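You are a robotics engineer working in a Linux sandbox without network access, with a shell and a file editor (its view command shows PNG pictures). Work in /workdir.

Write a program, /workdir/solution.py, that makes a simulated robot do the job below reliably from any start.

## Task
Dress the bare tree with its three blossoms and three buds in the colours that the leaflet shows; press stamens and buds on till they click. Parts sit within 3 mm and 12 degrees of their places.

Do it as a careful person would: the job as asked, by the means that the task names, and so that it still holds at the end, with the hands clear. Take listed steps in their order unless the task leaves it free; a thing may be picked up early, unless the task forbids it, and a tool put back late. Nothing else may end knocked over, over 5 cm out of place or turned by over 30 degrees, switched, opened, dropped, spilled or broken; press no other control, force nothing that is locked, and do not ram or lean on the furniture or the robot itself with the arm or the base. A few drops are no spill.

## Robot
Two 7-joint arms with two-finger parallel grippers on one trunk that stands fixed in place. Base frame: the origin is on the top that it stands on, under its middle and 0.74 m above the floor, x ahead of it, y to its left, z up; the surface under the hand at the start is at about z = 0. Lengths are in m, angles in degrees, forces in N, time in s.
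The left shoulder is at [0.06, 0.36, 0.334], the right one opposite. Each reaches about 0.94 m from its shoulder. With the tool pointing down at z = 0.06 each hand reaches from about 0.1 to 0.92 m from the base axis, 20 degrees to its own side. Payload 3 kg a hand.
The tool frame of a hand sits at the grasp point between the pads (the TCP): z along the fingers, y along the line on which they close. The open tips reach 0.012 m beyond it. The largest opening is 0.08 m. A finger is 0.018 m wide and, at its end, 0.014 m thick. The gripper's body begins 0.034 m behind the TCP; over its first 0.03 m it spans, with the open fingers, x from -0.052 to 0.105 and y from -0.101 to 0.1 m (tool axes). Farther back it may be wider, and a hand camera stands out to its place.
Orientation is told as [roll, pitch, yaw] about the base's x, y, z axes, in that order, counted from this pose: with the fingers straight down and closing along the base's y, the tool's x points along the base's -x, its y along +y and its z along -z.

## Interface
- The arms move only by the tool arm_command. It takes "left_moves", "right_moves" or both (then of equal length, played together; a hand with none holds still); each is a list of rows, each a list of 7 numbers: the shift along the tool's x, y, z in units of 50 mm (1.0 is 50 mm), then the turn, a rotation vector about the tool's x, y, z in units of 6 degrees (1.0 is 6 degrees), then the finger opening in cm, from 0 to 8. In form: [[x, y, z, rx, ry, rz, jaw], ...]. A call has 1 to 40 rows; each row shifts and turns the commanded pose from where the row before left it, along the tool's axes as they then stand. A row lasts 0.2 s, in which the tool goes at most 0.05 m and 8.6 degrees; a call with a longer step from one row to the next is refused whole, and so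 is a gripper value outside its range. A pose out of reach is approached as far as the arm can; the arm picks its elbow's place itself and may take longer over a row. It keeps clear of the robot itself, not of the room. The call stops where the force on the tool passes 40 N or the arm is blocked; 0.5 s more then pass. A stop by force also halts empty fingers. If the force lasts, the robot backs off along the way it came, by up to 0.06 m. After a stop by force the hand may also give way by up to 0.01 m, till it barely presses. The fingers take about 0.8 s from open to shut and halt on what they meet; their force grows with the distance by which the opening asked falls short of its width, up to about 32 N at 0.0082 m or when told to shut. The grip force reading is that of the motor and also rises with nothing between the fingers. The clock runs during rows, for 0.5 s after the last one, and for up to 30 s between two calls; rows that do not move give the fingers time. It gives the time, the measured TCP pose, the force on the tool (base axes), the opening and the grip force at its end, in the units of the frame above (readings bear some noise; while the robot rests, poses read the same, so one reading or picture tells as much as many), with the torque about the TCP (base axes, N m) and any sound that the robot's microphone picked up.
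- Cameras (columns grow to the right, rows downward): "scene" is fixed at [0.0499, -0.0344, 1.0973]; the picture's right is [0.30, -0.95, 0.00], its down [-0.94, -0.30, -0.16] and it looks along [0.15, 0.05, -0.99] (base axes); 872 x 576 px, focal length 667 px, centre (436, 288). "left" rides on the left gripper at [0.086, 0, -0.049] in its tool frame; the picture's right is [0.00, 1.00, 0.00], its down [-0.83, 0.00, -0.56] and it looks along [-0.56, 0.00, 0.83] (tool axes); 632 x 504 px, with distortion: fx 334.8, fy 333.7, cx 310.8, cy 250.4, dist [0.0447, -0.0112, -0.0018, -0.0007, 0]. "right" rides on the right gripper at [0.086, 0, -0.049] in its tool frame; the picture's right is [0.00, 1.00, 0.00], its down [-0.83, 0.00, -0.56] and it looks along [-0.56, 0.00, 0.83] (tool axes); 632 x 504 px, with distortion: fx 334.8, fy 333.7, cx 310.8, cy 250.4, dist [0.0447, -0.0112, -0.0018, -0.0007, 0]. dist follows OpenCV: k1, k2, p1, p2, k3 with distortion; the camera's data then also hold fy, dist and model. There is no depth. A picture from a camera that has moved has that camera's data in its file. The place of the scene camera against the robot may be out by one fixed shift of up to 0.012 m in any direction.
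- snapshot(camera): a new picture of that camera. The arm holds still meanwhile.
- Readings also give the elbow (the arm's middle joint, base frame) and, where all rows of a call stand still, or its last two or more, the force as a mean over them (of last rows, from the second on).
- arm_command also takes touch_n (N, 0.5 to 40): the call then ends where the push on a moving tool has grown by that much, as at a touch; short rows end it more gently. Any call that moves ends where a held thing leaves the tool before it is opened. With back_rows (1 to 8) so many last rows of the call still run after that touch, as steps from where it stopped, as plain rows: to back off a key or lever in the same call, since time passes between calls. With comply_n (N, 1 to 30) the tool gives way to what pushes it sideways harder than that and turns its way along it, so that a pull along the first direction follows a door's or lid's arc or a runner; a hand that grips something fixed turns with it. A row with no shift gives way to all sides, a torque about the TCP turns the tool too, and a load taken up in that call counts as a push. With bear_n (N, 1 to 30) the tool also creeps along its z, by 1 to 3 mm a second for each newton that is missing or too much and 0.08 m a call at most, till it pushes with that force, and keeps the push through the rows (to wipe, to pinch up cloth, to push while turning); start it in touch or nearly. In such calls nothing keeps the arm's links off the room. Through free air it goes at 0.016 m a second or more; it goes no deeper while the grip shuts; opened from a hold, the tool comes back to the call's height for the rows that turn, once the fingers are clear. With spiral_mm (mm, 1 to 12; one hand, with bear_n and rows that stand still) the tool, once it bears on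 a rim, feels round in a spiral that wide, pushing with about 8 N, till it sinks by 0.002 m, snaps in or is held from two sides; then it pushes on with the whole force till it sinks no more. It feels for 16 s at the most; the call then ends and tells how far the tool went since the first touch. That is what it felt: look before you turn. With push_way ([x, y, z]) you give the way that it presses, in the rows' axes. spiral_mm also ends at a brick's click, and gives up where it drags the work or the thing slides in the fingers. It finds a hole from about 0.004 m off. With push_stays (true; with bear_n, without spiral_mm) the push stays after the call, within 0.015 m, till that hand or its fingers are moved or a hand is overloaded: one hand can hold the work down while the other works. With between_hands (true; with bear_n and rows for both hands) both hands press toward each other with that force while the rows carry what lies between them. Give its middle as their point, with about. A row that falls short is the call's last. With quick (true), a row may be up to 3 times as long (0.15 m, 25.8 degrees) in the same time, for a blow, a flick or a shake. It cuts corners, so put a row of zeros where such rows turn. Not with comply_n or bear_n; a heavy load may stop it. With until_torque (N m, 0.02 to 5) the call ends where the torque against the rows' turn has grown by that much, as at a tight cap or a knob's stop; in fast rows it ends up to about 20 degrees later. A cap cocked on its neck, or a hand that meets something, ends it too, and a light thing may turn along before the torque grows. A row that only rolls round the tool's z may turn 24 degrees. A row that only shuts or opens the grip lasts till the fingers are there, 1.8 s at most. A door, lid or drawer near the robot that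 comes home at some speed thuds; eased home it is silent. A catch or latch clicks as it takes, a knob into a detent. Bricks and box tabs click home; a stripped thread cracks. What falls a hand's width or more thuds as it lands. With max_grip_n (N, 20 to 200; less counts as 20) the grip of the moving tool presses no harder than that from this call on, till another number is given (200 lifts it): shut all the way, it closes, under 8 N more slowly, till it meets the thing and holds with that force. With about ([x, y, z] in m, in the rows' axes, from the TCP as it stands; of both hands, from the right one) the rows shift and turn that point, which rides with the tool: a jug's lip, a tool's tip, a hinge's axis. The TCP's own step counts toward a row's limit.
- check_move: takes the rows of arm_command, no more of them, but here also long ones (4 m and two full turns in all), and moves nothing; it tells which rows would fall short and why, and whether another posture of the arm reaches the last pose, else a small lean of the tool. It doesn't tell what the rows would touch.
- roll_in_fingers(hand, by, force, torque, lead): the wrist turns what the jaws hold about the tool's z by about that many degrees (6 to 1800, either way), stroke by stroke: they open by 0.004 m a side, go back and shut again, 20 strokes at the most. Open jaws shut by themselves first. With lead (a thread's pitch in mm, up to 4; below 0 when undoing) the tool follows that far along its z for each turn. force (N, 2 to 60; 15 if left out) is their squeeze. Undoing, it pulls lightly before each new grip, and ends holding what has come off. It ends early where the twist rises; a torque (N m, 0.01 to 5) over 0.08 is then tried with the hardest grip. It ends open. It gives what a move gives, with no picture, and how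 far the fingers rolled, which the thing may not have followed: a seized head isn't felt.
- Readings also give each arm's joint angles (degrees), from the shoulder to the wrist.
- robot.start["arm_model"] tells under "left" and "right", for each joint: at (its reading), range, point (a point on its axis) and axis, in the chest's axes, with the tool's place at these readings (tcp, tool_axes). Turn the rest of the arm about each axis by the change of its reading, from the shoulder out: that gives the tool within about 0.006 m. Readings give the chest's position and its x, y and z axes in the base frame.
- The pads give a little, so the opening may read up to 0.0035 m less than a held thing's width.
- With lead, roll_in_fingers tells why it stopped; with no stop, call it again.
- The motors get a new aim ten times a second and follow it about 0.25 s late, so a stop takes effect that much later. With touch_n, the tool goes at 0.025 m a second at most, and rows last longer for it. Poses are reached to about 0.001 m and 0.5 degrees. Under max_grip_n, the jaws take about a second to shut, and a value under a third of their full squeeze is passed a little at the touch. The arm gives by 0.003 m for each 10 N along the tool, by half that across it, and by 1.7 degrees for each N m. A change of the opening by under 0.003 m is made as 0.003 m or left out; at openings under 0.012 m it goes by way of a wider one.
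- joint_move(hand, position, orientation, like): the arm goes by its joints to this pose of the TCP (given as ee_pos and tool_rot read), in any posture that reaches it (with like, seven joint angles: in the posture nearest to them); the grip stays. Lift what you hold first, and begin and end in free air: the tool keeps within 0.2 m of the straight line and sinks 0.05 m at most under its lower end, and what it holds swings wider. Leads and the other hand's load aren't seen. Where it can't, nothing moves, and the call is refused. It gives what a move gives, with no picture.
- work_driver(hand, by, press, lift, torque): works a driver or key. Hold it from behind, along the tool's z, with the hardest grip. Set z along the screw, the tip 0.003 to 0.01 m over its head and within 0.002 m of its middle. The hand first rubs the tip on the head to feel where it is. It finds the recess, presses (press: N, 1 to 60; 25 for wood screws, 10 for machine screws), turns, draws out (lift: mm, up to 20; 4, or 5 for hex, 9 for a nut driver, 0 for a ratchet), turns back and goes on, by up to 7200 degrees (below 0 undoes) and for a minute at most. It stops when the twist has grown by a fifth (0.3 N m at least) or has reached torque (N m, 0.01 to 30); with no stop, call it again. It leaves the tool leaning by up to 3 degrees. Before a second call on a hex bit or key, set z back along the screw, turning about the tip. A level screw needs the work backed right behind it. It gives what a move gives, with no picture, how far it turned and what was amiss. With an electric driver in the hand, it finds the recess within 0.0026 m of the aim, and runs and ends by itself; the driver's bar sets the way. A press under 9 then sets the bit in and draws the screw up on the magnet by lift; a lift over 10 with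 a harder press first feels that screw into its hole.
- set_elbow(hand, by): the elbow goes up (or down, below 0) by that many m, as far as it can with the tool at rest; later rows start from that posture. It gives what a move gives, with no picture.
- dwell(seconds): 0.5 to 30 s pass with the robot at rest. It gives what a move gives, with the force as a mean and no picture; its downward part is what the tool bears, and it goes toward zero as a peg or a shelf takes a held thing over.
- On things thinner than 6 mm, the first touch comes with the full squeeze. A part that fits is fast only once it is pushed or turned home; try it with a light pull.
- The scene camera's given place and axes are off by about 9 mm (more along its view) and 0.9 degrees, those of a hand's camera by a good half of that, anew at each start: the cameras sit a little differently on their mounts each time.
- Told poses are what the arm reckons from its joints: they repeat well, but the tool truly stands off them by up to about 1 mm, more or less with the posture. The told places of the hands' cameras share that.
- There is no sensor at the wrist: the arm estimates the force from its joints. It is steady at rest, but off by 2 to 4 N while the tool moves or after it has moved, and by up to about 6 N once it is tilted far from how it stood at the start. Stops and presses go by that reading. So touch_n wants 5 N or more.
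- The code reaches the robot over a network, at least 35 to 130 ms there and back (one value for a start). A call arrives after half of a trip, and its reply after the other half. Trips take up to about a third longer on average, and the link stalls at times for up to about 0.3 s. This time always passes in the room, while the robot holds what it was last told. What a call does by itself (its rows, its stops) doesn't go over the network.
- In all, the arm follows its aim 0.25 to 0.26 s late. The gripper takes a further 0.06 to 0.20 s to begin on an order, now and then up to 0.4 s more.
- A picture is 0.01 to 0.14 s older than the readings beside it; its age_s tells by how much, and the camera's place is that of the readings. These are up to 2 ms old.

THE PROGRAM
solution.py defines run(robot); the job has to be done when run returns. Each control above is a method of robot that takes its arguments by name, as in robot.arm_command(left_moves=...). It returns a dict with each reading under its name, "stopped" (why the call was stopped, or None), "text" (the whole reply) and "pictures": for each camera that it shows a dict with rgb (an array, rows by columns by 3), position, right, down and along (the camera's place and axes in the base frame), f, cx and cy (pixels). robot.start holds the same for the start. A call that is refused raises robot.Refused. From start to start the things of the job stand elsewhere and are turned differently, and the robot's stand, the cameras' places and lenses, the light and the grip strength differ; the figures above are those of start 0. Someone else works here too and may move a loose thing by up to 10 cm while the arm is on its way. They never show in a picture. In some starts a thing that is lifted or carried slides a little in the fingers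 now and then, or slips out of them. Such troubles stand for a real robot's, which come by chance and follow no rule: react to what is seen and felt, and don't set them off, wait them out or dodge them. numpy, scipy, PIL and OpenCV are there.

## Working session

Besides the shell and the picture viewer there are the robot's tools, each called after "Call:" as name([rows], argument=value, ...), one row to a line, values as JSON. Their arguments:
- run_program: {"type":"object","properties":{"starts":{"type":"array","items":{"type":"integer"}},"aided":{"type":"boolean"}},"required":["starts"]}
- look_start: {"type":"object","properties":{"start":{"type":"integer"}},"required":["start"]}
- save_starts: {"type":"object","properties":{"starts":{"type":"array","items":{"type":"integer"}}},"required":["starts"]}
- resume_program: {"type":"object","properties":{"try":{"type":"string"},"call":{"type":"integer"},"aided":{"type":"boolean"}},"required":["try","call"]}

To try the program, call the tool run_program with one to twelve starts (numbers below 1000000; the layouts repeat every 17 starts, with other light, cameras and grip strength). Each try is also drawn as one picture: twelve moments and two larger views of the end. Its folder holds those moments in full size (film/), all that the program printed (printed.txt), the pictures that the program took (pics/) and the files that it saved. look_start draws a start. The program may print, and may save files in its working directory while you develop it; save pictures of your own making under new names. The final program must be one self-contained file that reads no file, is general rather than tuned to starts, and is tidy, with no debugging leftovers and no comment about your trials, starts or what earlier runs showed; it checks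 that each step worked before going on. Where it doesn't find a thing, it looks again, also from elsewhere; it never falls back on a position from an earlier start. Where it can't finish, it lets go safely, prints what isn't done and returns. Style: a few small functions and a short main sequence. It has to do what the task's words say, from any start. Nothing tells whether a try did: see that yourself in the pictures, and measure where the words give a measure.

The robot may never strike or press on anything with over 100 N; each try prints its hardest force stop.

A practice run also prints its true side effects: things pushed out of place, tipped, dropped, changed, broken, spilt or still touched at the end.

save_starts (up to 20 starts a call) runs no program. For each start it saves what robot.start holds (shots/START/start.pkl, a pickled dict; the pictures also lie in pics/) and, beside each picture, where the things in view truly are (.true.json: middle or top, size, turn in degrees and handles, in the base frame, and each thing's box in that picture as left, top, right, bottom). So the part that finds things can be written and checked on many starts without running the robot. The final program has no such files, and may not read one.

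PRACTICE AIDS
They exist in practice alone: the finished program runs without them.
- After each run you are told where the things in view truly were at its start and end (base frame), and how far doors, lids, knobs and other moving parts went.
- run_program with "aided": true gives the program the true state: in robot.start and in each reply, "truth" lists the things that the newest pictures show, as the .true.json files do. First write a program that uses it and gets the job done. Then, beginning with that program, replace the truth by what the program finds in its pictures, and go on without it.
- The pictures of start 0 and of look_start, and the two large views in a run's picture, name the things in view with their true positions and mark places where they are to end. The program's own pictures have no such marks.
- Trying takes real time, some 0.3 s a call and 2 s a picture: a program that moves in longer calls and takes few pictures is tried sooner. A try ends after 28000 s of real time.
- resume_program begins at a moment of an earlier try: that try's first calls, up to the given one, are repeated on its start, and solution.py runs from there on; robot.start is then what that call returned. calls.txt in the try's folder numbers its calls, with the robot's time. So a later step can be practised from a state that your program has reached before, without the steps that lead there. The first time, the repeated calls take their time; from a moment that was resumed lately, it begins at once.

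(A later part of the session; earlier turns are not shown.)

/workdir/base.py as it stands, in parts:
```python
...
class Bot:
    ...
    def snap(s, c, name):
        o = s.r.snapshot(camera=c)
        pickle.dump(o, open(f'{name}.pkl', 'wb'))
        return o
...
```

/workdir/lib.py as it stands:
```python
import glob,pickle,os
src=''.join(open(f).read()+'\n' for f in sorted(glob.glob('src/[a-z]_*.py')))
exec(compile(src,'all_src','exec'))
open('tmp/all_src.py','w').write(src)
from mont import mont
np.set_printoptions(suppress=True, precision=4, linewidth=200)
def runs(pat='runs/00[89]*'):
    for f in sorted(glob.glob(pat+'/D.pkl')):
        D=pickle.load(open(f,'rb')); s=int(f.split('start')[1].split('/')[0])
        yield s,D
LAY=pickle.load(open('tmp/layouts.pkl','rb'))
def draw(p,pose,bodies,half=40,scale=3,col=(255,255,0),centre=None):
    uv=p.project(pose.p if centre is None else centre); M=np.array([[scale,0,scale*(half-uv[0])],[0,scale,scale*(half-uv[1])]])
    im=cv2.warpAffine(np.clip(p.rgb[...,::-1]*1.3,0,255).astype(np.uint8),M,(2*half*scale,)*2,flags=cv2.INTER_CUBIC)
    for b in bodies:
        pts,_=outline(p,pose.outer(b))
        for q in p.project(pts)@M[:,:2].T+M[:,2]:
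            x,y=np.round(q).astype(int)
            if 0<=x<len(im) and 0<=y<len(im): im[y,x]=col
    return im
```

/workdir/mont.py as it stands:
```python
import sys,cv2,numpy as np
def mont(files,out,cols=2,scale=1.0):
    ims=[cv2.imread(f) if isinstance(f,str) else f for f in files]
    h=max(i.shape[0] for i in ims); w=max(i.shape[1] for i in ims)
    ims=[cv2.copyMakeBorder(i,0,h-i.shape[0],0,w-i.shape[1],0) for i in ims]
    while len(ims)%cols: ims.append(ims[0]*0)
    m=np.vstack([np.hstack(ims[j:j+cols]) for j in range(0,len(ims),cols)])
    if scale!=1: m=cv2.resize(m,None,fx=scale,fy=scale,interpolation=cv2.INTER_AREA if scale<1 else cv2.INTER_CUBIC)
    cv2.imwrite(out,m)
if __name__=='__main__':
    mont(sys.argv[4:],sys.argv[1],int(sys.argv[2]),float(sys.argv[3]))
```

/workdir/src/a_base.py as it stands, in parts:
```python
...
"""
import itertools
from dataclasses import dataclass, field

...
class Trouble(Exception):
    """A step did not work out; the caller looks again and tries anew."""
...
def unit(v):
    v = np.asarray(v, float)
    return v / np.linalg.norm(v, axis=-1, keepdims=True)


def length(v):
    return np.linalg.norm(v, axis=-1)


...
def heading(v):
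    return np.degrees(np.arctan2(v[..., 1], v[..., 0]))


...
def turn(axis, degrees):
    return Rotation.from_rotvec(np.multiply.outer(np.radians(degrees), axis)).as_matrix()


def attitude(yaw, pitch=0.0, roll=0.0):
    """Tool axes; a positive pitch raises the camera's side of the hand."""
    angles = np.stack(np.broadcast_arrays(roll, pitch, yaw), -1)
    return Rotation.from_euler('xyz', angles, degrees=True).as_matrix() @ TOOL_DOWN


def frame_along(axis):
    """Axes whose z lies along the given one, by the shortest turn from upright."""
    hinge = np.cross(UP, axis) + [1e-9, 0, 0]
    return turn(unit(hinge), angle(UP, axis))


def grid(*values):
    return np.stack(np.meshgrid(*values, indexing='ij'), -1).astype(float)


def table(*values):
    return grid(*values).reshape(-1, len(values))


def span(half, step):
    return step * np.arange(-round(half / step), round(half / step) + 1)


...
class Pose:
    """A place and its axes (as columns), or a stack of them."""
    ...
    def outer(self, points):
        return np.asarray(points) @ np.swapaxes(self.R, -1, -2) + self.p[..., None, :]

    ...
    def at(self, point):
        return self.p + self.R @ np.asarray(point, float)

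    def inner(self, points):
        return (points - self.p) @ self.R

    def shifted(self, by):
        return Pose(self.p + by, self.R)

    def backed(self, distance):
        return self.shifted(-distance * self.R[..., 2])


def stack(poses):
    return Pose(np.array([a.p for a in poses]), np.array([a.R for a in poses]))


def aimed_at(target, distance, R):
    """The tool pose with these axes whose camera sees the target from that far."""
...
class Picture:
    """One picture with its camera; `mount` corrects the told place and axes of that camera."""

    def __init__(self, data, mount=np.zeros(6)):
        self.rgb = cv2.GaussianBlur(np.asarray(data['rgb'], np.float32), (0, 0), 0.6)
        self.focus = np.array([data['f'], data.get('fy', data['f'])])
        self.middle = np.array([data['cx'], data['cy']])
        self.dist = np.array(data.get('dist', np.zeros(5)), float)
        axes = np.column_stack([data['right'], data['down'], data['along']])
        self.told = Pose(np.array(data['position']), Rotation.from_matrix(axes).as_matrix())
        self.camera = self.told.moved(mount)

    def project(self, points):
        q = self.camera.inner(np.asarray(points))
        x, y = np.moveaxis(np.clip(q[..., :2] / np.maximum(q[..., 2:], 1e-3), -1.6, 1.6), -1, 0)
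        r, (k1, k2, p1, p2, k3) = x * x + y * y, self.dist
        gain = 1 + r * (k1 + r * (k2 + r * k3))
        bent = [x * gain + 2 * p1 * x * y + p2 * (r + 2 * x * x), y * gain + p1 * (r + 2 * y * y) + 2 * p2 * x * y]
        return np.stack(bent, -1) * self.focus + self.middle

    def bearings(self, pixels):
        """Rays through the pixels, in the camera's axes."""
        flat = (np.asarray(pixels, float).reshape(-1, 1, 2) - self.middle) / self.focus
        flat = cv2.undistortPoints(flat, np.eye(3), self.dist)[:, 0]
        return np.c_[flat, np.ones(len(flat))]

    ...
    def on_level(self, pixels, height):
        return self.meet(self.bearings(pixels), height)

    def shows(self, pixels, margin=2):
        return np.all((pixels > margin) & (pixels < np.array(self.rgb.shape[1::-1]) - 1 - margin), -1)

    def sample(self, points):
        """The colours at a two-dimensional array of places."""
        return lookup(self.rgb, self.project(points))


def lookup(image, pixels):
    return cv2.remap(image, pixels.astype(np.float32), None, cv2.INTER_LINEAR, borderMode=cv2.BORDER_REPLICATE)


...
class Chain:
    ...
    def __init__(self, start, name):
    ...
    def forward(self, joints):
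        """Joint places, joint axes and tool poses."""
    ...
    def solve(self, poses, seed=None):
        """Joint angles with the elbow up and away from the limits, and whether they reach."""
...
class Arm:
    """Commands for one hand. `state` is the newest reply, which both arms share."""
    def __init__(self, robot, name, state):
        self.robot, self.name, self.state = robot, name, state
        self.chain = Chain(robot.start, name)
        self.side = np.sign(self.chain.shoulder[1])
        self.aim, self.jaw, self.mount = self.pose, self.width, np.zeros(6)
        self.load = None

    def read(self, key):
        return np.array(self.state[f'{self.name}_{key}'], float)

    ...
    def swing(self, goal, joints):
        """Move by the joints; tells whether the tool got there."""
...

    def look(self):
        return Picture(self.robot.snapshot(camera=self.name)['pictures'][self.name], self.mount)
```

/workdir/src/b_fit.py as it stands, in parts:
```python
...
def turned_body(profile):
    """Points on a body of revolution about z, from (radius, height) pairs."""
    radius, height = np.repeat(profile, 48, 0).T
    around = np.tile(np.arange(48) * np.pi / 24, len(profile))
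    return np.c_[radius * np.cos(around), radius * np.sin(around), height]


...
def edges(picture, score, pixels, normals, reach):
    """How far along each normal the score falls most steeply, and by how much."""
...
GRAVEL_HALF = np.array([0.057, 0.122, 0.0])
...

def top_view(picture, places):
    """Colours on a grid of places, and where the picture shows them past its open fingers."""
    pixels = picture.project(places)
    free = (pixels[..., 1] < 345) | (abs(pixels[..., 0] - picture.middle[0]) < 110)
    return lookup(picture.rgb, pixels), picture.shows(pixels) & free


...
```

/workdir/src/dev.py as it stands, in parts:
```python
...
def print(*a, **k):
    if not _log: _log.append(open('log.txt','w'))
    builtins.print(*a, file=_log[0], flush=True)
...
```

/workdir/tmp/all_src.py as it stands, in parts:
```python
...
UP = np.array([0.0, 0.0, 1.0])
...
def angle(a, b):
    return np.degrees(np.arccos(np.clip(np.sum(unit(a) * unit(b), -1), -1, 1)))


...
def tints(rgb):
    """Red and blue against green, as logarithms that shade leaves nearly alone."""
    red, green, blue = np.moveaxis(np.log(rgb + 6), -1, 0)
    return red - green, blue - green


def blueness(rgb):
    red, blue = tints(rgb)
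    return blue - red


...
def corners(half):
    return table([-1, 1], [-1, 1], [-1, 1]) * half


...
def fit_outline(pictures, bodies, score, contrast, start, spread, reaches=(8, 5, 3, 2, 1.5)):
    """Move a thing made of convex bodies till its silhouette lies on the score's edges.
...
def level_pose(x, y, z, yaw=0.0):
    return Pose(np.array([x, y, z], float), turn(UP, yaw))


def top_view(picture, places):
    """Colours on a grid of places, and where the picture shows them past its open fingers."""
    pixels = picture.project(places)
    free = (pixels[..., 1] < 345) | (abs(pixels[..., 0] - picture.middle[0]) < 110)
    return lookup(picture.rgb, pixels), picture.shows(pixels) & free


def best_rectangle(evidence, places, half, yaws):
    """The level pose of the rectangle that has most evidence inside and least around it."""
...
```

```bash
cd /workdir && cat > src/c_scene.py <<'E'
# ---------------------------------------------------------------- board and leaflet

BOARD_HALF = np.array([0.15, 0.38, 0.0])
BOARD_LEVEL = 0.009
PANEL_LEVEL = 0.059
PANEL_SCALE = 0.548
PAGE = turn([0, 1, 0], -60)


def blobs(mask, least, closing=1):
    """The convex hulls of the mask's patches that cover at least so many pixels."""
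    mask = cv2.morphologyEx(mask.astype(np.uint8), cv2.MORPH_CLOSE, np.ones((closing, closing)))
    hulls = map(cv2.convexHull, cv2.findContours(mask, cv2.RETR_EXTERNAL, cv2.CHAIN_APPROX_SIMPLE)[0])
    return [hull for hull in hulls if cv2.contourArea(hull) >= least]


def middle_of(hull):
    moments = cv2.moments(hull)
    return np.array([moments['m10'], moments['m01']]) / moments['m00']


def find_board(pictures, pot):
    """The pose of the grey board under the pot."""
    places = grid(span(0.3, 0.005) + pot.p[0], span(0.65, 0.005) + pot.p[1], [BOARD_LEVEL])[:, :, 0]
    grey, seen = 0, 0.01
    for picture in pictures:
        colours, shown = top_view(picture, places)
        shade = np.median(blueness(picture.sample(pot.outer(BESIDE_POT)[None])))
        grey, seen = grey + (blueness(colours) > -0.3) * shown, seen + shown
    board = best_rectangle(grey / seen, places, BOARD_HALF, heading(pot.R[:, 0]) + span(6, 3))[0]
    return fit_outline(pictures, [corners(BOARD_HALF)], blueness, 0.1, board, [0.02, 0.02, 0, 0, 0, 3], (16, 8, 4, 2))[0]


def grey_balance(pictures, board):
    """Gains that make the board look neutral to the camera that took these pictures."""
    places = board.outer(table(span(0.13, 0.01), np.r_[span(0.09, 0.01) - 0.26, span(0.09, 0.01) + 0.26], [0]))
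    views = [top_view(picture, places[None]) for picture in pictures]
    colours = np.concatenate([colours[shown] for colours, shown in views]) + 1
    return np.median(colours[:, 1:2] / colours, 0).astype(np.float32)


def fit_panel(pictures, start):
    frame = corners([0.0342, 0.0685, 0]) @ PAGE.T
    return fit_outline(pictures, [frame], lambda rgb: -np.log(rgb[..., 0] + 6), 0.4, start,
                       [0.02, 0.02, 0, 0, 0, 10], (14, 9, 5, 3, 2, 1.5))


def find_panel(pictures, pot):
    """The level pose at the middle of the leaflet's blue-framed view from above, or None."""
    fits = []
    for picture in pictures:
        for hull in blobs(blueness(picture.rgb) > 0.2, 1200, 9):
            place = picture.on_level(middle_of(hull), PANEL_LEVEL)[0]
            if pot.inner(place)[0] > 0.1 and picture.shows(hull).all():
                fits.append(fit_panel([picture], Pose(place, pot.R)))
    panel, support = max(fits, key=lambda fit: fit[1], default=(None, 0))
    return panel if support > 0.7 else None

E
sed -i '/shade = np.median/d' src/c_scene.py
python - <<'E'
s=open('/workdir/src/a_base.py').read()
s=s.replace("def __init__(self, data, mount=np.zeros(6)):","def __init__(self, data, mount=np.zeros(6), gains=1):")
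s=s.replace("(0, 0), 0.6)","(0, 0), 0.6) * gains")
open('/workdir/src/a_base.py','w').write(s)
E
cat > t.py <<'E'
from lib import *
import time
C=pickle.load(open('tmp/C.pkl','rb')); W={}
for s,D in runs():
    T=LAY[s%17]; lf=[t for t in T if 'leaflet' in t['name']][0]; bd=[t for t in T if 'board' in t['name']][0]
    L=level_pose(*lf['centre'][:2],0,lf['yaw']+90); pot=Pose(*C[s,'left'][1:])
    t0=time.time(); b=find_board([Picture(d['pic'],C[s,d['h']][0]) for d in D if d['tag']=='survey'],pot)
    g={h:grey_balance([Picture(d['pic'],C[s,h][0]) for d in D if d['tag']=='survey' and d['h']==h],b) for h in('left','right')}
    P=[Picture(d['pic'],C[s,d['h']][0],g[d['h']]) for d in D]
    f=find_panel(P[:-1],pot); f2=find_panel(P[-1:],pot)
    print(s,(b.p-bd['centre'])[:2]*1000,heading(b.R[:,0]).round(2),g['left'].round(2),g['right'].round(2),*[None if a is None else (L.inner(a.p)[:2].round(4),(heading(a.R[:,0])-lf['yaw']-90).round(1)) for a in(f,f2)],round(time.time()-t0,2))
    W[s]=dict(g=g,board=(b.p,b.R),panel=((f2 or f).p,(f2 or f).R))
pickle.dump(W,open('tmp/W.pkl','wb'))
E
python t.py
```

```text
17 [0.1324 0.8762] 0.06 [0.93 1.   1.02] [0.93 1.   1.03] (array([-0.0634, -0.1256]), np.float64(-0.2)) (array([-0.0645, -0.1249]), np.float64(0.1)) 0.32
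23 [-0.624  -0.7336] 0.02 [0.93 1.   1.11] [0.88 1.   1.11] (array([-0.0662, -0.1252]), np.float64(0.6)) (array([-0.0649, -0.1263]), np.float64(-0.0)) 0.32
103 [-0.425  -0.4628] -0.03 [0.93 1.   1.05] [0.93 1.   1.07] (array([-0.0652, -0.1263]), np.float64(0.1)) (array([-0.0654, -0.1262]), np.float64(0.1)) 0.31
121 [-0.8363 -0.3097] 0.0 [0.94 1.   1.08] [0.94 1.   1.11] (array([-0.0648, -0.1258]), np.float64(0.1)) (array([-0.0645, -0.1259]), np.float64(0.2)) 0.29
139 [0.2588 0.1112] 0.04 [0.93 1.   1.04] [0.89 1.   1.08] (array([-0.0637, -0.1248]), np.float64(0.0)) (array([-0.0643, -0.1256]), np.float64(0.1)) 0.27
157 [-0.1164 -0.1514] -0.03 [0.94 1.   1.06] [0.97 1.   1.08] (array([-0.0655, -0.1257]), np.float64(-0.0)) (array([-0.0649, -0.1253]), np.float64(-0.1)) 0.3
175 [ 0.0155 -0.7524] -0.01 [0.99 1.   1.01] [0.97 1.   1.  ] (array([-0.0638, -0.1263]), np.float64(0.1)) None 0.31
194 [-0.4864 -0.9152] 0.03 [0.93 1.   1.1 ] [0.91 1.   1.11] (array([-0.065 , -0.1254]), np.float64(-0.3)) None 0.29
212 [-0.5709 -0.4419] 0.0 [0.95 1.   1.01] [0.96 1.   1.05] (array([-0.0652, -0.1249]), np.float64(0.0)) (array([-0.0651, -0.1252]), np.float64(0.1)) 0.27
230 [-0.4275 -0.2532] 0.08 [0.95 1.   1.05] [0.93 1.   1.04] (array([-0.065 , -0.1265]), np.float64(0.5)) None 0.3
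248 [ 0.4532 -1.8443] -0.13 [0.96 1.   1.02] [0.97 1.   1.  ] (array([-0.0634, -0.1278]), np.float64(0.2)) (array([-0.0644, -0.1258]), np.float64(-0.1)) 0.3
```

```bash
cd /workdir && cat >> lib.py <<'E'
C=pickle.load(open('tmp/C.pkl','rb')); W=pickle.load(open('tmp/W.pkl','rb'))
def pic(s,d): return Picture(d['pic'],C[s,d['h']][0],W[s]['g'][d['h']])
def scatter(groups,lim,size=700):
    im=np.full((size,size,3),255,np.uint8)
    P=lambda x,y:(int((x-lim[0])/(lim[1]-lim[0])*size),int((lim[3]-y)/(lim[3]-lim[2])*size))
    for v in np.arange(-3,3,0.1 if lim[1]-lim[0]<1.6 else 0.5):
        cv2.line(im,P(v,-9),P(v,9),(225,)*3); cv2.line(im,P(-9,v),P(9,v),(225,)*3)
        cv2.putText(im,f'{v:.1f}',(P(v,0)[0],size-3),0,0.35,(0,0,0)); cv2.putText(im,f'{v:.1f}',(0,P(0,v)[1]),0,0.35,(0,0,0))
    for pts,col,r in groups:
        for x,y in pts: cv2.circle(im,P(x,y),r,col,-1)
    return im
E
cat > t.py <<'E'
from lib import *
G={k:[] for k in('all','hub','petal','stamen','bud','hubw')}
rng=np.random.default_rng(0); a=np.arange(16)*np.pi/8; circ=np.c_[np.cos(a),np.sin(a),0*a]
for s,D in runs():
    for d in D:
        if d['tag']!='survey': continue
        p=pic(s,d); c=p.rgb.reshape(-1,3)[rng.integers(0,632*504,600)]; G['all']+=list(np.array(tints(c)).T)
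        for t in LAY[s%17]:
            c=np.array(t['centre']); col,sh=top_view(p,c[None,None])
            if not sh.all() or angle(p.camera.p-c,UP)>42: continue
            if 'ring' in t['name'] and t['tilt']==0:
                top=c+[0,0,0.009-t['size'][2]/2]
                h=np.median(p.sample((top+0.0058*circ)[None])[0],0); e=np.median(p.sample((top+0.014*circ)[None])[0],0)
                G['hub' if tints(e)[0]>0.5 else 'hubw'].append(tints(h)); G['petal'].append(tints(e))
            if 'stamen' in t['name']: G['stamen'].append(tints(col[0,0]))
            if 'bud' in t['name']: G['bud'].append(tints(col[0,0]))
g=[(G['all'],(160,160,160),0),(G['petal'],(0,0,255),2),(G['hub'],(0,160,0),2),(G['hubw'],(200,0,0),2),(G['stamen'],(0,180,220),2),(G['bud'],(255,0,255),2)]
mont([scatter(g,(-1,2,-2.3,0.7)),scatter(g,(-0.4,0.6,-0.8,0.2))],'tmp/m.png',2,1)
E
python t.py
```

```text
(no output)
```

View /workdir/tmp/m.png

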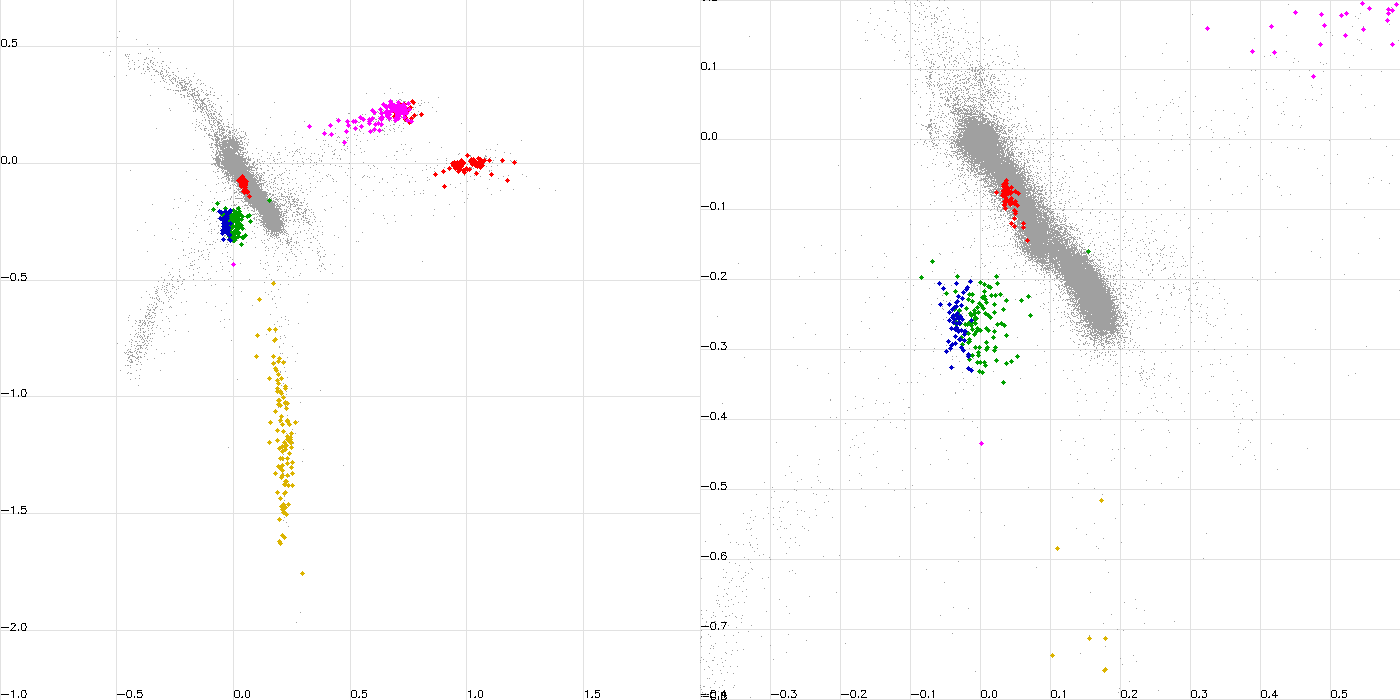

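```bash
cd /workdir && cat > t.py <<'E'
from lib import *
D=pickle.load(open(f'runs/005_start0/D.pkl','rb'))
ims=[]
for s,k,box in((157,-1,(290,135,350,185)),):
    d=dict(runs('runs/009_start157'))[157][k]; ims.append(cv2.resize(d['pic']['rgb'][125:185,280:360,::-1],None,fx=6,fy=6,interpolation=cv2.INTER_CUBIC))
ims.append(cv2.resize(D[9]['pic']['rgb'][240:300,252:332,::-1],None,fx=6,fy=6,interpolation=cv2.INTER_CUBIC))
ims.append(cv2.resize(D[4]['pic']['rgb'][277:337,263:343,::-1],None,fx=6,fy=6,interpolation=cv2.INTER_CUBIC))
D=pickle.load(open(f'runs/006_start0/D.pkl','rb'))
for k in(2,5,10,13): ims.append(D[k]['pic']['rgb'][144:504,70:550,::-1])
D=pickle.load(open(f'runs/007_start0/D.pkl','rb'))
for k in(17,18): ims.append(D[k]['pic']['rgb'][144:504,70:550,::-1])
mont(ims,'tmp/m.png',3,1)
E
python t.py
```

```text
(no output)
```

View /workdir/tmp/m.png

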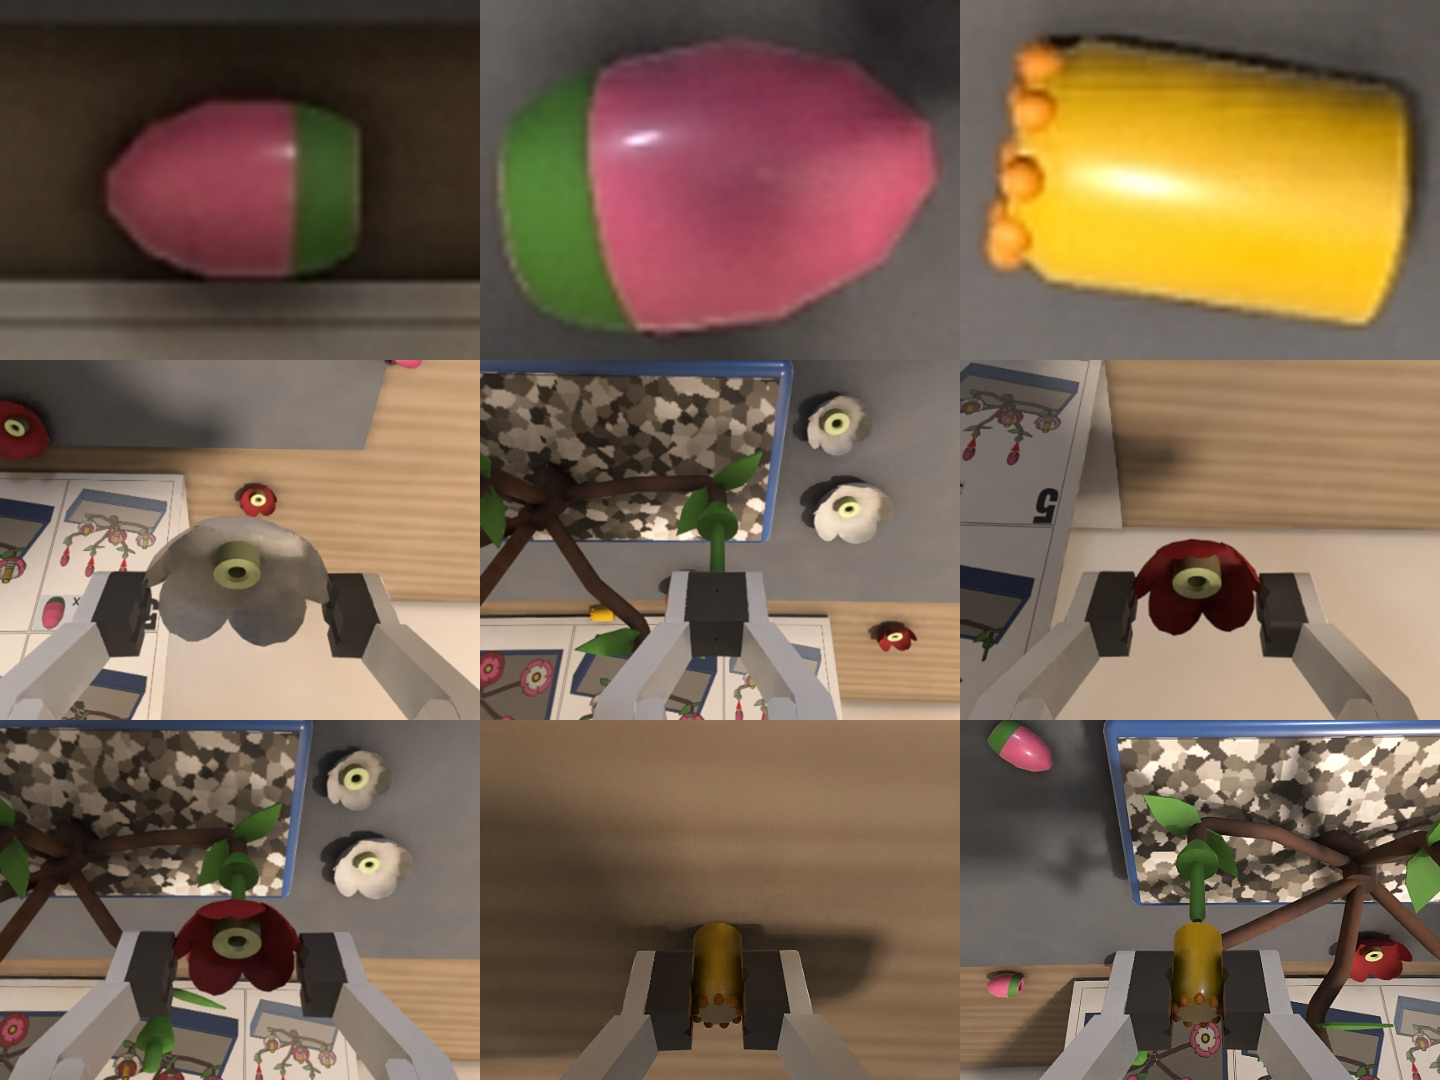

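```bash
cd /workdir && python - <<'E'
s=open('src/a_base.py').read()
s=s.replace("self.aim, self.jaw, self.mount = self.pose, self.width, np.zeros(6)\n        self.load = None","self.aim, self.jaw, self.load = self.pose, self.width, None\n        self.mount, self.gains = np.zeros(6), 1")
s=s.replace('''    def look(self):
        return Picture(self.robot.snapshot(camera=self.name)['pictures'][self.name], self.mount)
''','''    def snap(self):
        return self.robot.snapshot(camera=self.name)['pictures'][self.name]

    def develop(self, shot):
        return Picture(shot, self.mount, self.gains)

    def look(self):
        return self.develop(self.snap())
''')
s=s.replace('''    def inner(self, points):
        return (points - self.p) @ self.R
''','''    def inner(self, points):
        return (points - self.p) @ self.R

    def __matmul__(self, other):
        return Pose(self.p + (self.R @ other.p[..., None])[..., 0], self.R @ other.R)

    @property
    def inverse(self):
        back = np.swapaxes(self.R, -1, -2)
        return Pose(-(back @ self.p[..., None])[..., 0], back)

    @property
    def axis(self):
        return self.R[..., 2]
''')
s=s.replace("return self.shifted(-distance * self.R[..., 2])","return self.shifted(-distance * self.axis)")
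open('src/a_base.py','w').write(s)
E
cat > src/d_parts.py <<'E'
# ---------------------------------------------------------------- parts

@dataclass(frozen=True)
class Kind:
    """A sort of part: its (radius, height) profile and the height at which it is gripped."""
    name: str
    family: str
    profile: tuple
    hold: float

    @property
    def radius(self):
        return max(radius for radius, _ in self.profile)

    @property
    def height(self):
        return self.profile[-1][1]

    @property
    def body(self):
        return turned_body(self.profile)


LARGE = Kind('large ring', 'ring', ((0.010, 0), (0.021, 0.005), (0.028, 0.014), (0.028, 0.018)), 0.019)
SMALL = Kind('small ring', 'ring', ((0.008, 0), (0.015, 0.004), (0.0195, 0.011), (0.0195, 0.015)), 0.018)
STAMEN = Kind('stamen', 'stamen', ((0.0065, 0), (0.0067, 0.0213)), 0.021)
BUD = Kind('bud', 'bud', ((0.0076, 0), (0.0097, 0.0045), (0.0103, 0.008), (0.0103, 0.016), (0.0072, 0.024),
                          (0.0025, 0.0303)), 0.018)
HUB_HEIGHT = 0.009
HUB_TOP = turned_body([(0.0078, HUB_HEIGHT)])


@dataclass(eq=False)
class Part:
    """A part whose pose has its origin in the middle of its base."""
    kind: Kind
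    colour: str
    pose: Pose
    misses: int = 0

    @property
    def middle(self):
        return self.pose.at([0, 0, self.kind.height / 2])

    @property
    def tilt(self):
        return angle(self.pose.axis, UP)

    def __str__(self):
        return f'{self.colour} {self.kind.name}'


def standing(kind, middle, axis=UP):
    return Pose(middle - axis * kind.height / 2, frame_along(axis))


def limeness(rgb):
    """Naught for wood, board and paper; above it for hubs and stamens, below it for pink and red."""
    red, blue = tints(rgb)
    return -blue - 1.5 * red


def petal_colour(colours):
    red, blue = tints(np.median(colours.reshape(-1, 3), 0))
    return 'white' if red < 0.35 else 'pink' if blue > 0.13 * red else 'red'


def circle(pose, radius, count=40):
    around = np.arange(count) * 2 * np.pi / count
    return pose.outer(radius * np.c_[np.cos(around), np.sin(around), np.zeros(count)])


def petal_reach(picture, top, radius, slack):
    """How far the petals reach all round the z axis of `top`, sought about the given radius."""
    inside, near, far = (picture.project(circle(top, r)) for r in (radius - slack - 0.002, radius, radius + 0.001))
    petal = np.log(np.median(lookup(picture.rgb, inside[None])[0], 0) + 6)

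    def likeness(rgb):
        change = np.log(rgb + 6) - petal
        return -abs(change.mean(-1)) - 4 * change.std(-1)

    scale = length(far - near) / 0.001
    return radius + edges(picture, likeness, near, unit(far - near), slack * scale.mean())[0] / scale


def ring_at(picture, hub):
    """The ring round a hub that is seen at this place."""
    facing = Pose(hub, frame_along(unit(picture.camera.p - hub)))
    reach = np.percentile(petal_reach(picture, facing, 0.023, 0.008), 65)
    colour = petal_colour(picture.sample(circle(facing, 0.0125)[None]))
    return Part(LARGE if reach > 0.0232 else SMALL, colour, Pose(hub - HUB_HEIGHT * UP, np.eye(3)))


def sightings(picture, rest):
    """The parts in a picture, roughly placed; `rest` tells where a ray meets a loose part."""
    rgb = cv2.GaussianBlur(picture.rgb, (0, 0), 0.8)
    (red, blue), lime = tints(rgb), limeness(rgb)
    yellow = (blue < -0.55) & (red > 0) & (lime > 0.25)
    pale = (lime > 0.14) & ~cv2.dilate(np.uint8(yellow | (red < -0.2)), np.ones((5, 5))).astype(bool)
    hubs, parts = [], []
    for mark, mask in (('hub', cv2.medianBlur(np.uint8(pale), 3)), ('yellow', yellow), ('rosy', lime < -0.7)):
        for hull in blobs(mask, 30, 3):
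            place = rest(picture, middle_of(hull)) if in_plain_view(picture, hull[:, 0]).all() else None
            if place is None:
                continue
            rays = unit(picture.bearings(hull))
            size = length(place - picture.camera.p) * length(rays[:, None] - rays).max()
            if mark == 'hub' and 0.010 < size < 0.026 and cv2.contourArea(hull) > 0.04 * cv2.arcLength(hull, True) ** 2:
                hubs.append(middle_of(hull))
                parts.append(ring_at(picture, place))
            elif mark == 'yellow' and 0.011 < size < 0.05:
                parts.append(Part(STAMEN, 'yellow', standing(STAMEN, place)))
            elif mark == 'rosy' and 0.015 < size < 0.07 and all(cv2.pointPolygonTest(hull, hub, True) < -2 for hub in hubs):
                colour = petal_colour(lookup(rgb, (hull + middle_of(hull)) / 2))
                kind = BUD if size < 0.032 and colour == 'pink' else SMALL if size < 0.047 else LARGE
                parts += [Part(kind, colour, standing(kind, place))] if colour != 'white' else []
    return parts

E
python - <<'E'
s=open('/workdir/src/b_fit.py').read()
s=s.replace('''def top_view(picture, places):
    """Colours on a grid of places, and where the picture shows them past its open fingers."""
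    pixels = picture.project(places)
    free = (pixels[..., 1] < 345) | (abs(pixels[..., 0] - picture.middle[0]) < 110)
    return lookup(picture.rgb, pixels), picture.shows(pixels) & free
''','''def in_plain_view(picture, pixels):
    """Which pixels lie in the picture and off the open fingers."""
    return picture.shows(pixels) & ((pixels[..., 1] < 365) | (abs(pixels[..., 0] - picture.middle[0]) < 125))


def top_view(picture, places):
    """The colours on a grid of places, and which of them are in plain view."""
    pixels = picture.project(places)
    return lookup(picture.rgb, pixels), in_plain_view(picture, pixels)
''')
open('/workdir/src/b_fit.py','w').write(s)
E
cat > src/e_world.py <<'E'
# ---------------------------------------------------------------- room to move

def spheres(radius, *values):
    places = table(*values)
    return np.c_[places, np.full(len(places), radius)]


HAND = np.concatenate([
    spheres(0.010, [-0.016, 0, 0.016], span(0.092, 0.0115), [-0.044]),
    spheres(0.032, [0], span(0.072, 0.024), [-0.075]),
    spheres(0.006, [-0.046], span(0.039, 0.013), [-0.051, -0.066, -0.084]),
    spheres(0.018, [0.096], [-0.008, 0.008], [-0.057, -0.07]),
    spheres(0.018, [0.05, 0.072], [0], [-0.078]),
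    spheres(0.052, [0], [0], [-0.125, -0.165, -0.205])])
FINGER = np.concatenate([
    spheres(0.0005, span(0.0085, 0.0085), [0.0005, 0.007, 0.0135], [0.0115, 0.003, -0.006]),
    spheres(0.002, span(0.009, 0.009), [0.004, 0.013, 0.024], [-0.015, -0.026])])


def hand_spheres(jaw, load=None):
    """Spheres (x, y, z, radius) in the tool's frame that stand for the hand and what it holds."""
    finger = FINGER + [0, jaw / 2, 0, 0]
    carried = load.pose.outer(load.kind.body[::4]) if load else np.zeros((0, 3))
    return np.concatenate([HAND, finger, finger * [1, -1, 1, 1], np.c_[carried, np.full(len(carried), 0.0005)]])


@dataclass
class Solid:
    """A box of these half sizes, widened in its x and y by a radius."""
    pose: Pose
    half: tuple
    radius: float = 0.0

    def distance(self, points):
        out = np.maximum(abs(self.pose.inner(points)) - self.half, 0)
        return np.hypot(np.maximum(np.hypot(out[..., 0], out[..., 1]) - self.radius, 0), out[..., 2])


def rod(start, end, radius):
    start, end = np.asarray(start), np.asarray(end)
    return Solid(Pose((start + end) / 2, frame_along(unit(end - start))), (0, 0, length(end - start) / 2), radius)


def block(pose, low, high):
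    return Solid(pose @ Pose(np.add(low, high) / 2, np.eye(3)), np.subtract(high, low) / 2)


def part_solid(part, margin=0.002):
    kind = part.kind
    if part.sure:
        return rod(part.pose.at([0, 0, -margin]), part.pose.at([0, 0, kind.height + margin]), kind.radius + margin)
    return rod(part.middle - 0.014 * UP, part.middle + 0.014 * UP, max(kind.radius, kind.height / 2) + 0.005)


def gaps(solids, places, radii):
    """For each row of spheres, the least distance from the solids; 0.03 stands for plenty."""
    middles = places.mean(1)
    reach = (length(places - middles[:, None]) + radii).max(1) + 0.03
    least = np.full(len(places), 0.03)
    for solid in solids:
        near = np.flatnonzero(solid.distance(middles) < reach)
        if len(near):
            least[near] = np.minimum(least[near], (solid.distance(places[near]) - radii).min(1))
    return least


def hand_gaps(solids, tools, hand):
    return gaps(solids, tools.outer(hand[:, :3]), hand[:, 3])


def link_gaps(solids, points):
    """The same for the links between an arm's elbow and its wrist's last joint."""
    share = np.linspace(0, 1, 7)[:, None]
    links = [points[:, None, a] * (1 - share) + points[:, None, b] * share for a, b in ((3, 5), (5, 6))]
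    return gaps(solids, np.concatenate(links, 1), 0.065)


SEATS = np.array([(-0.022, 0.092, 0.067), (-0.036, 0.004, 0.081), (-0.030, -0.084, 0.061),
                  (0.044, 0.058, 0.097), (0.040, -0.034, 0.109), (0.040, -0.108, 0.089)])
PEGS = [(0.0024, 0.026)] * 3 + [(0.0033, 0.009)] * 3
ORIGIN = Pose(np.zeros(3), np.eye(3))


class World:
    """What is known of the table. `mounted` holds parts with their poses in the pot's frame."""

    def __init__(self, arms):
        self.arms, self.loose, self.mounted = arms, [], []
        self.pot = self.board = self.panel = None
        self.seats = {arm: SEATS for arm in arms}

    def floor(self):
        board = [block(self.board, -BOARD_HALF - 0.02 * UP, BOARD_HALF)] if self.board else []
        return [block(ORIGIN, [-2, -2, -1], [2, 2, 0])] + board

    def level(self, place):
        """The height of the table, the board or the gravel at a place."""
        for pose, half in ((self.pot, GRAVEL_HALF), (self.board, BOARD_HALF)):
            if np.all(abs(pose.inner(place))[:2] < half[:2]):
                return pose.p[2]
        return 0.0

    def leaflet(self):
        return block(self.panel @ Pose(np.zeros(3), PAGE), [-0.09, -0.088, -0.2], [0.245, 0.34, 0.004])

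    def tree(self):
        solids = [block(self.pot, [-0.065, -0.128, -0.05], [0.065, 0.128, -0.002])]
        for seat, (radius, height) in zip(self.pot.outer(SEATS), PEGS):
            solids += [rod(self.pot.at([0, 0, 0.015]), seat - 0.022 * UP, 0.014),
                       rod(seat - 0.03 * UP, seat - 0.004 * UP, 0.032)]
        return solids

    def dressing(self, but=None):
        """The pegs and what is on them."""
        solids = [rod(seat, seat + (height + 0.003) * UP, radius + 0.004)
                  for k, (seat, (radius, height)) in enumerate(zip(self.pot.outer(SEATS), PEGS)) if k != but]
        return solids + [part_solid(replace(part, pose=self.pot @ part.pose)) for k, part in self.mounted if k != but]

    def robot(self, arm):
        """The posts that the robot stands on, and the arm that rests."""
        solids = [rod([0, 0, 0], [0, 0, 0.14], 0.08), rod([0, 0, 0], [-0.05, 0, 1.0], 0.06)]
        for other in self.arms:
            foot = other.chain.shoulder * [1, 1, 0]
            solids += [rod(foot, foot + 0.42 * UP, 0.085), block(Pose(foot, np.eye(3)), [-0.16, -0.1, 0], [0.03, 0.1, 0.1])]
            if other is not arm:
                points = other.chain.forward(other.joints[None])[0][0]
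                solids += [rod(points[a], points[b], 0.11) for a, b in ((1, 3), (3, 5))]
                solids.append(block(other.pose, [-0.12, -0.12, -0.3], [0.13, 0.12, 0.03]))
        return solids

    def obstacles(self, arm, but=None):
        """All but the floor; `but` is a loose part or the number of a peg to leave out."""
        solids = self.robot(arm) + [part_solid(part) for part in self.loose if part is not but]
        if self.pot:
            walls = level_pose(*self.pot.p[:2], 0)
            solids += self.tree() + self.dressing(but)
            solids += [block(walls, [0.41, -2, 0], [1, 2, 2]), block(walls, [-2, -2, 0], [2, -0.63, 2])]
        else:
            solids.append(block(ORIGIN, [0.1, -1, 0], [1, 1, 0.2]))
        return solids + [self.leaflet() if self.panel else block(ORIGIN, [0.53, -1, 0], [1, 1, 0.27])]

    def rest(self, picture, pixel):
        """Where a loose part seen at this pixel would lie, or None where none can be seen."""
        place = picture.on_level(pixel, self.pot.p[2] + 0.009)[0]
        for _ in range(2):
            place = picture.on_level(pixel, self.level(place) + 0.009)[0]
        off = place - self.pot.p
        ray = np.linspace(place + 0.004 * UP, picture.camera.p, 80)
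        dressed = [part_solid(replace(part, pose=self.pot @ part.pose), 0.008) for _, part in self.mounted]
        hidden = any(solid.distance(ray).min() == 0 for solid in [self.leaflet(), *dressed])
        return place if place[0] > -0.1 and off[0] < 0.42 and abs(off[1]) < 0.62 and not hidden else None


def reachable(world, arm, legs, jaw, load=None, but=None):
    """For options that each pass through the poses of `legs`, a list of stacks.

    Gives the least gap to the obstacles, below naught for an option that will not do, and the
    joint angles at the first pose.
    """
    obstacles, floor, hand = world.obstacles(arm, but), world.floor(), hand_spheres(jaw, load)
    room, joints = np.full(len(legs[0].p), 0.03), np.zeros((len(legs[0].p), 7))
    for tools in legs[::-1]:
        alive = np.flatnonzero(room > 0)
        grounded = hand_gaps(floor, tools[alive], hand_spheres(jaw)) < 0.0005
        room[alive] = np.minimum(room[alive], np.where(grounded, -1, hand_gaps(obstacles, tools[alive], hand)))
    alive, angles = np.flatnonzero(room > 0), None
    for k, tools in enumerate(legs if len(alive) else []):
        angles, reached = arm.chain.solve(tools[alive], angles)
        clear = link_gaps(obstacles + floor, arm.chain.forward(angles)[0])
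        room[alive] = np.minimum(room[alive], np.where(reached, clear, -1))
        joints[alive] = angles if k == 0 else joints[alive]
    return room, joints


def waypoints(arm, ends):
    """Poses above and between the two ends of a way, with their joint angles."""
    poses = [Pose(np.array([x, y * arm.side, 0.42]), attitude(0)) for x, y in ((0.42, 0.4), (0.45, 0.1))]
    for end, height in itertools.product(ends, (0.12, 0.18, 0.25, 0.33, 0.42)):
        out = (end.p - arm.chain.shoulder) * [1, 1, 0]
        place = end.p * [1, 1, 0] + unit(out) * max(0.34 - length(out), 0) + height * UP
        poses += [Pose(place, end.R)] if height > end.p[2] else []
    joints, reached = arm.chain.solve(stack(poses))
    return stack(poses)[reached], joints[reached]


def travel(world, arm, goal, joints):
    """Take the hand to a pose by the shortest way through waypoints that touches nothing."""
    solids, hand = world.obstacles(arm) + world.floor(), hand_spheres(max(arm.jaw, arm.width), arm.load)
    poses, angles = waypoints(arm, [arm.pose, goal])
    angles, last = np.vstack([angles, arm.joints, joints]), len(angles) + 1

    @functools.cache
    def clear(a, b):
        path = np.linspace(angles[a], angles[b], 8 + int(abs(angles[a] - angles[b]).sum() / 4))
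        points, _, tools = arm.chain.forward(path)
        room = np.minimum(hand_gaps(solids, tools, hand), link_gaps(solids, points))
        near_end = [room[k] - 0.002 + 0.1 * length(tools.p - tools.p[k]) for k in (0, -1)]
        return (room >= np.minimum(np.min(near_end, 0), 0.012)).all() and (b == last or room[-1] > 0.012)

    routes = [(last - 1, *way, last) for count in range(3) for way in itertools.permutations(range(last - 1), count)]
    for route in sorted(routes, key=lambda way: length(np.diff(angles[list(way)], axis=0)).sum() + 10 * len(way)):
        if all(clear(a, b) for a, b in zip(route, route[1:])):
            if not all(arm.swing(goal if k == last else poses[k], angles[k]) for k in route[1:]):
                raise Trouble(f'the {arm.name} arm stopped on its way')
            return
    raise Trouble(f'the {arm.name} arm finds no free way')

E
sed -i 's/^import itertools/import functools\nimport itertools/; s/import dataclass, field/import dataclass, replace/' src/a_base.py
sed -i 's/    misses: int = 0/    sure: bool = False/' src/d_parts.py
cat >> lib.py <<'E'
class FakeRobot:
    def __init__(s,n): s.start=pickle.load(open(f'shots/{n%17}/start.pkl','rb'))
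def fake_world(s):
    r=FakeRobot(s); st=dict(r.start); w=World([Arm(r,n,st) for n in('left','right')])
    T=LAY[s%17]
    if s in W: w.pot=Pose(*C[s,'left'][1:]); w.board=Pose(*W[s]['board']); w.panel=Pose(*W[s]['panel'])
    return w
KIND={'large petal ring':LARGE,'small petal ring':SMALL,'stamen':STAMEN,'flower bud':BUD}
E
cat > t.py <<'E'
from lib import *
import time
bad=[]
for s,D in runs():
    w=fake_world(s); T=[t for t in LAY[s%17] if t['name'] in KIND]; hits=[[] for t in T]; false=[]
    t0=time.time()
    for d in D:
        if d['tag']!='survey': continue
        p=pic(s,d)
        for a in sightings(p,w.rest):
            e=[length((a.middle-t['centre'])[:2]) for t in T]; k=np.argmin(e)
            if e[k]<0.02 and a.kind.family==KIND[T[k]['name']].family:
                hits[k].append(a.colour[0]+('' if a.kind==KIND[T[k]['name']] else '!'))
                if a.kind!=KIND[T[k]['name']]: bad.append(draw(p,a.pose,[],scale=2))
            else: false.append((str(a),a.middle.round(2).tolist())); bad.append(draw(p,a.pose,[],scale=2))
    print(s,' '.join(T[k]['name'][:2]+':'+''.join(h) for k,h in enumerate(hits)),false,round(time.time()-t0,2))
mont(bad,'tmp/m.png',8,1)
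E
python t.py
```

```text
17 la:ppp sm:wwww la:rrr sm:pppppp la:www sm:r st:yyy fl:p st:yy fl:p st:yy fl:pppp [] 0.14
23 la:pp sm:w sm:pp la:www! sm:rrrr st:yyy st:yyy fl:pppp la:rrrr! fl:pppp st:yyyy fl:pp [] 0.13
103 la:pppp la:rrr sm:pp la:wwww sm:rrrr st:yyyyy fl:ppppp st:yyy fl:pppp st:yy fl:pppp sm:wwww [] 0.1
121 la:pppp sm:wwww la:rrr sm:ppp sm:r st:yyyy fl:ppp st:yy fl:ppppp st:yy fl:pppp la:wwwww! [] 0.13
139 la:ppp sm:wwww la:rrrr sm:p la:wwwww! sm:rrr st:yyyy fl:ppp st:yyyy fl:ppppp st:yyy fl:p [] 0.09
157 la:pp! sm:wwwww la:rrr sm:pp la:wwww! sm:rrrr st:yyyy fl:p st:yyyyy fl:pppp st:yyyy fl:ppppp [] 0.1
175 la:ppppp sm:wwww la:rrrr sm:ppp la:wwwww sm:rr st:yyyy fl:ppp st:yy fl:pppp st:yyy fl:pppp [] 0.1
194 la:pp sm:wwww la:rrrr sm:ppppp la:wwwww sm:rrrr st:yyyy fl:pppp st:yyyy fl:pppp st:yyyyy fl:ppp [] 0.1
212 la:ppp sm:wwww la:rrrr sm:pp la:ww sm:rrr st:yyyy fl:p st:yyyyy fl:pp st:yyy fl:ppp [('white large ring', [0.39, 0.54, 0.01])] 0.09
230 la:ppp sm:ww la:rr sm:pppp la:wwwww sm:rrr st:yyy fl:pppp st:yy fl:pp st:yyyyy fl:pppp [] 0.09
248 la:pp sm:ww la:r sm:ppp la:wwwww sm:rrrr st:yyy fl:ppp st:yyyyy fl:ppppp st:yyyy fl:ppppp [('white large ring', [0.14, -0.2, 0.01])] 0.1
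```

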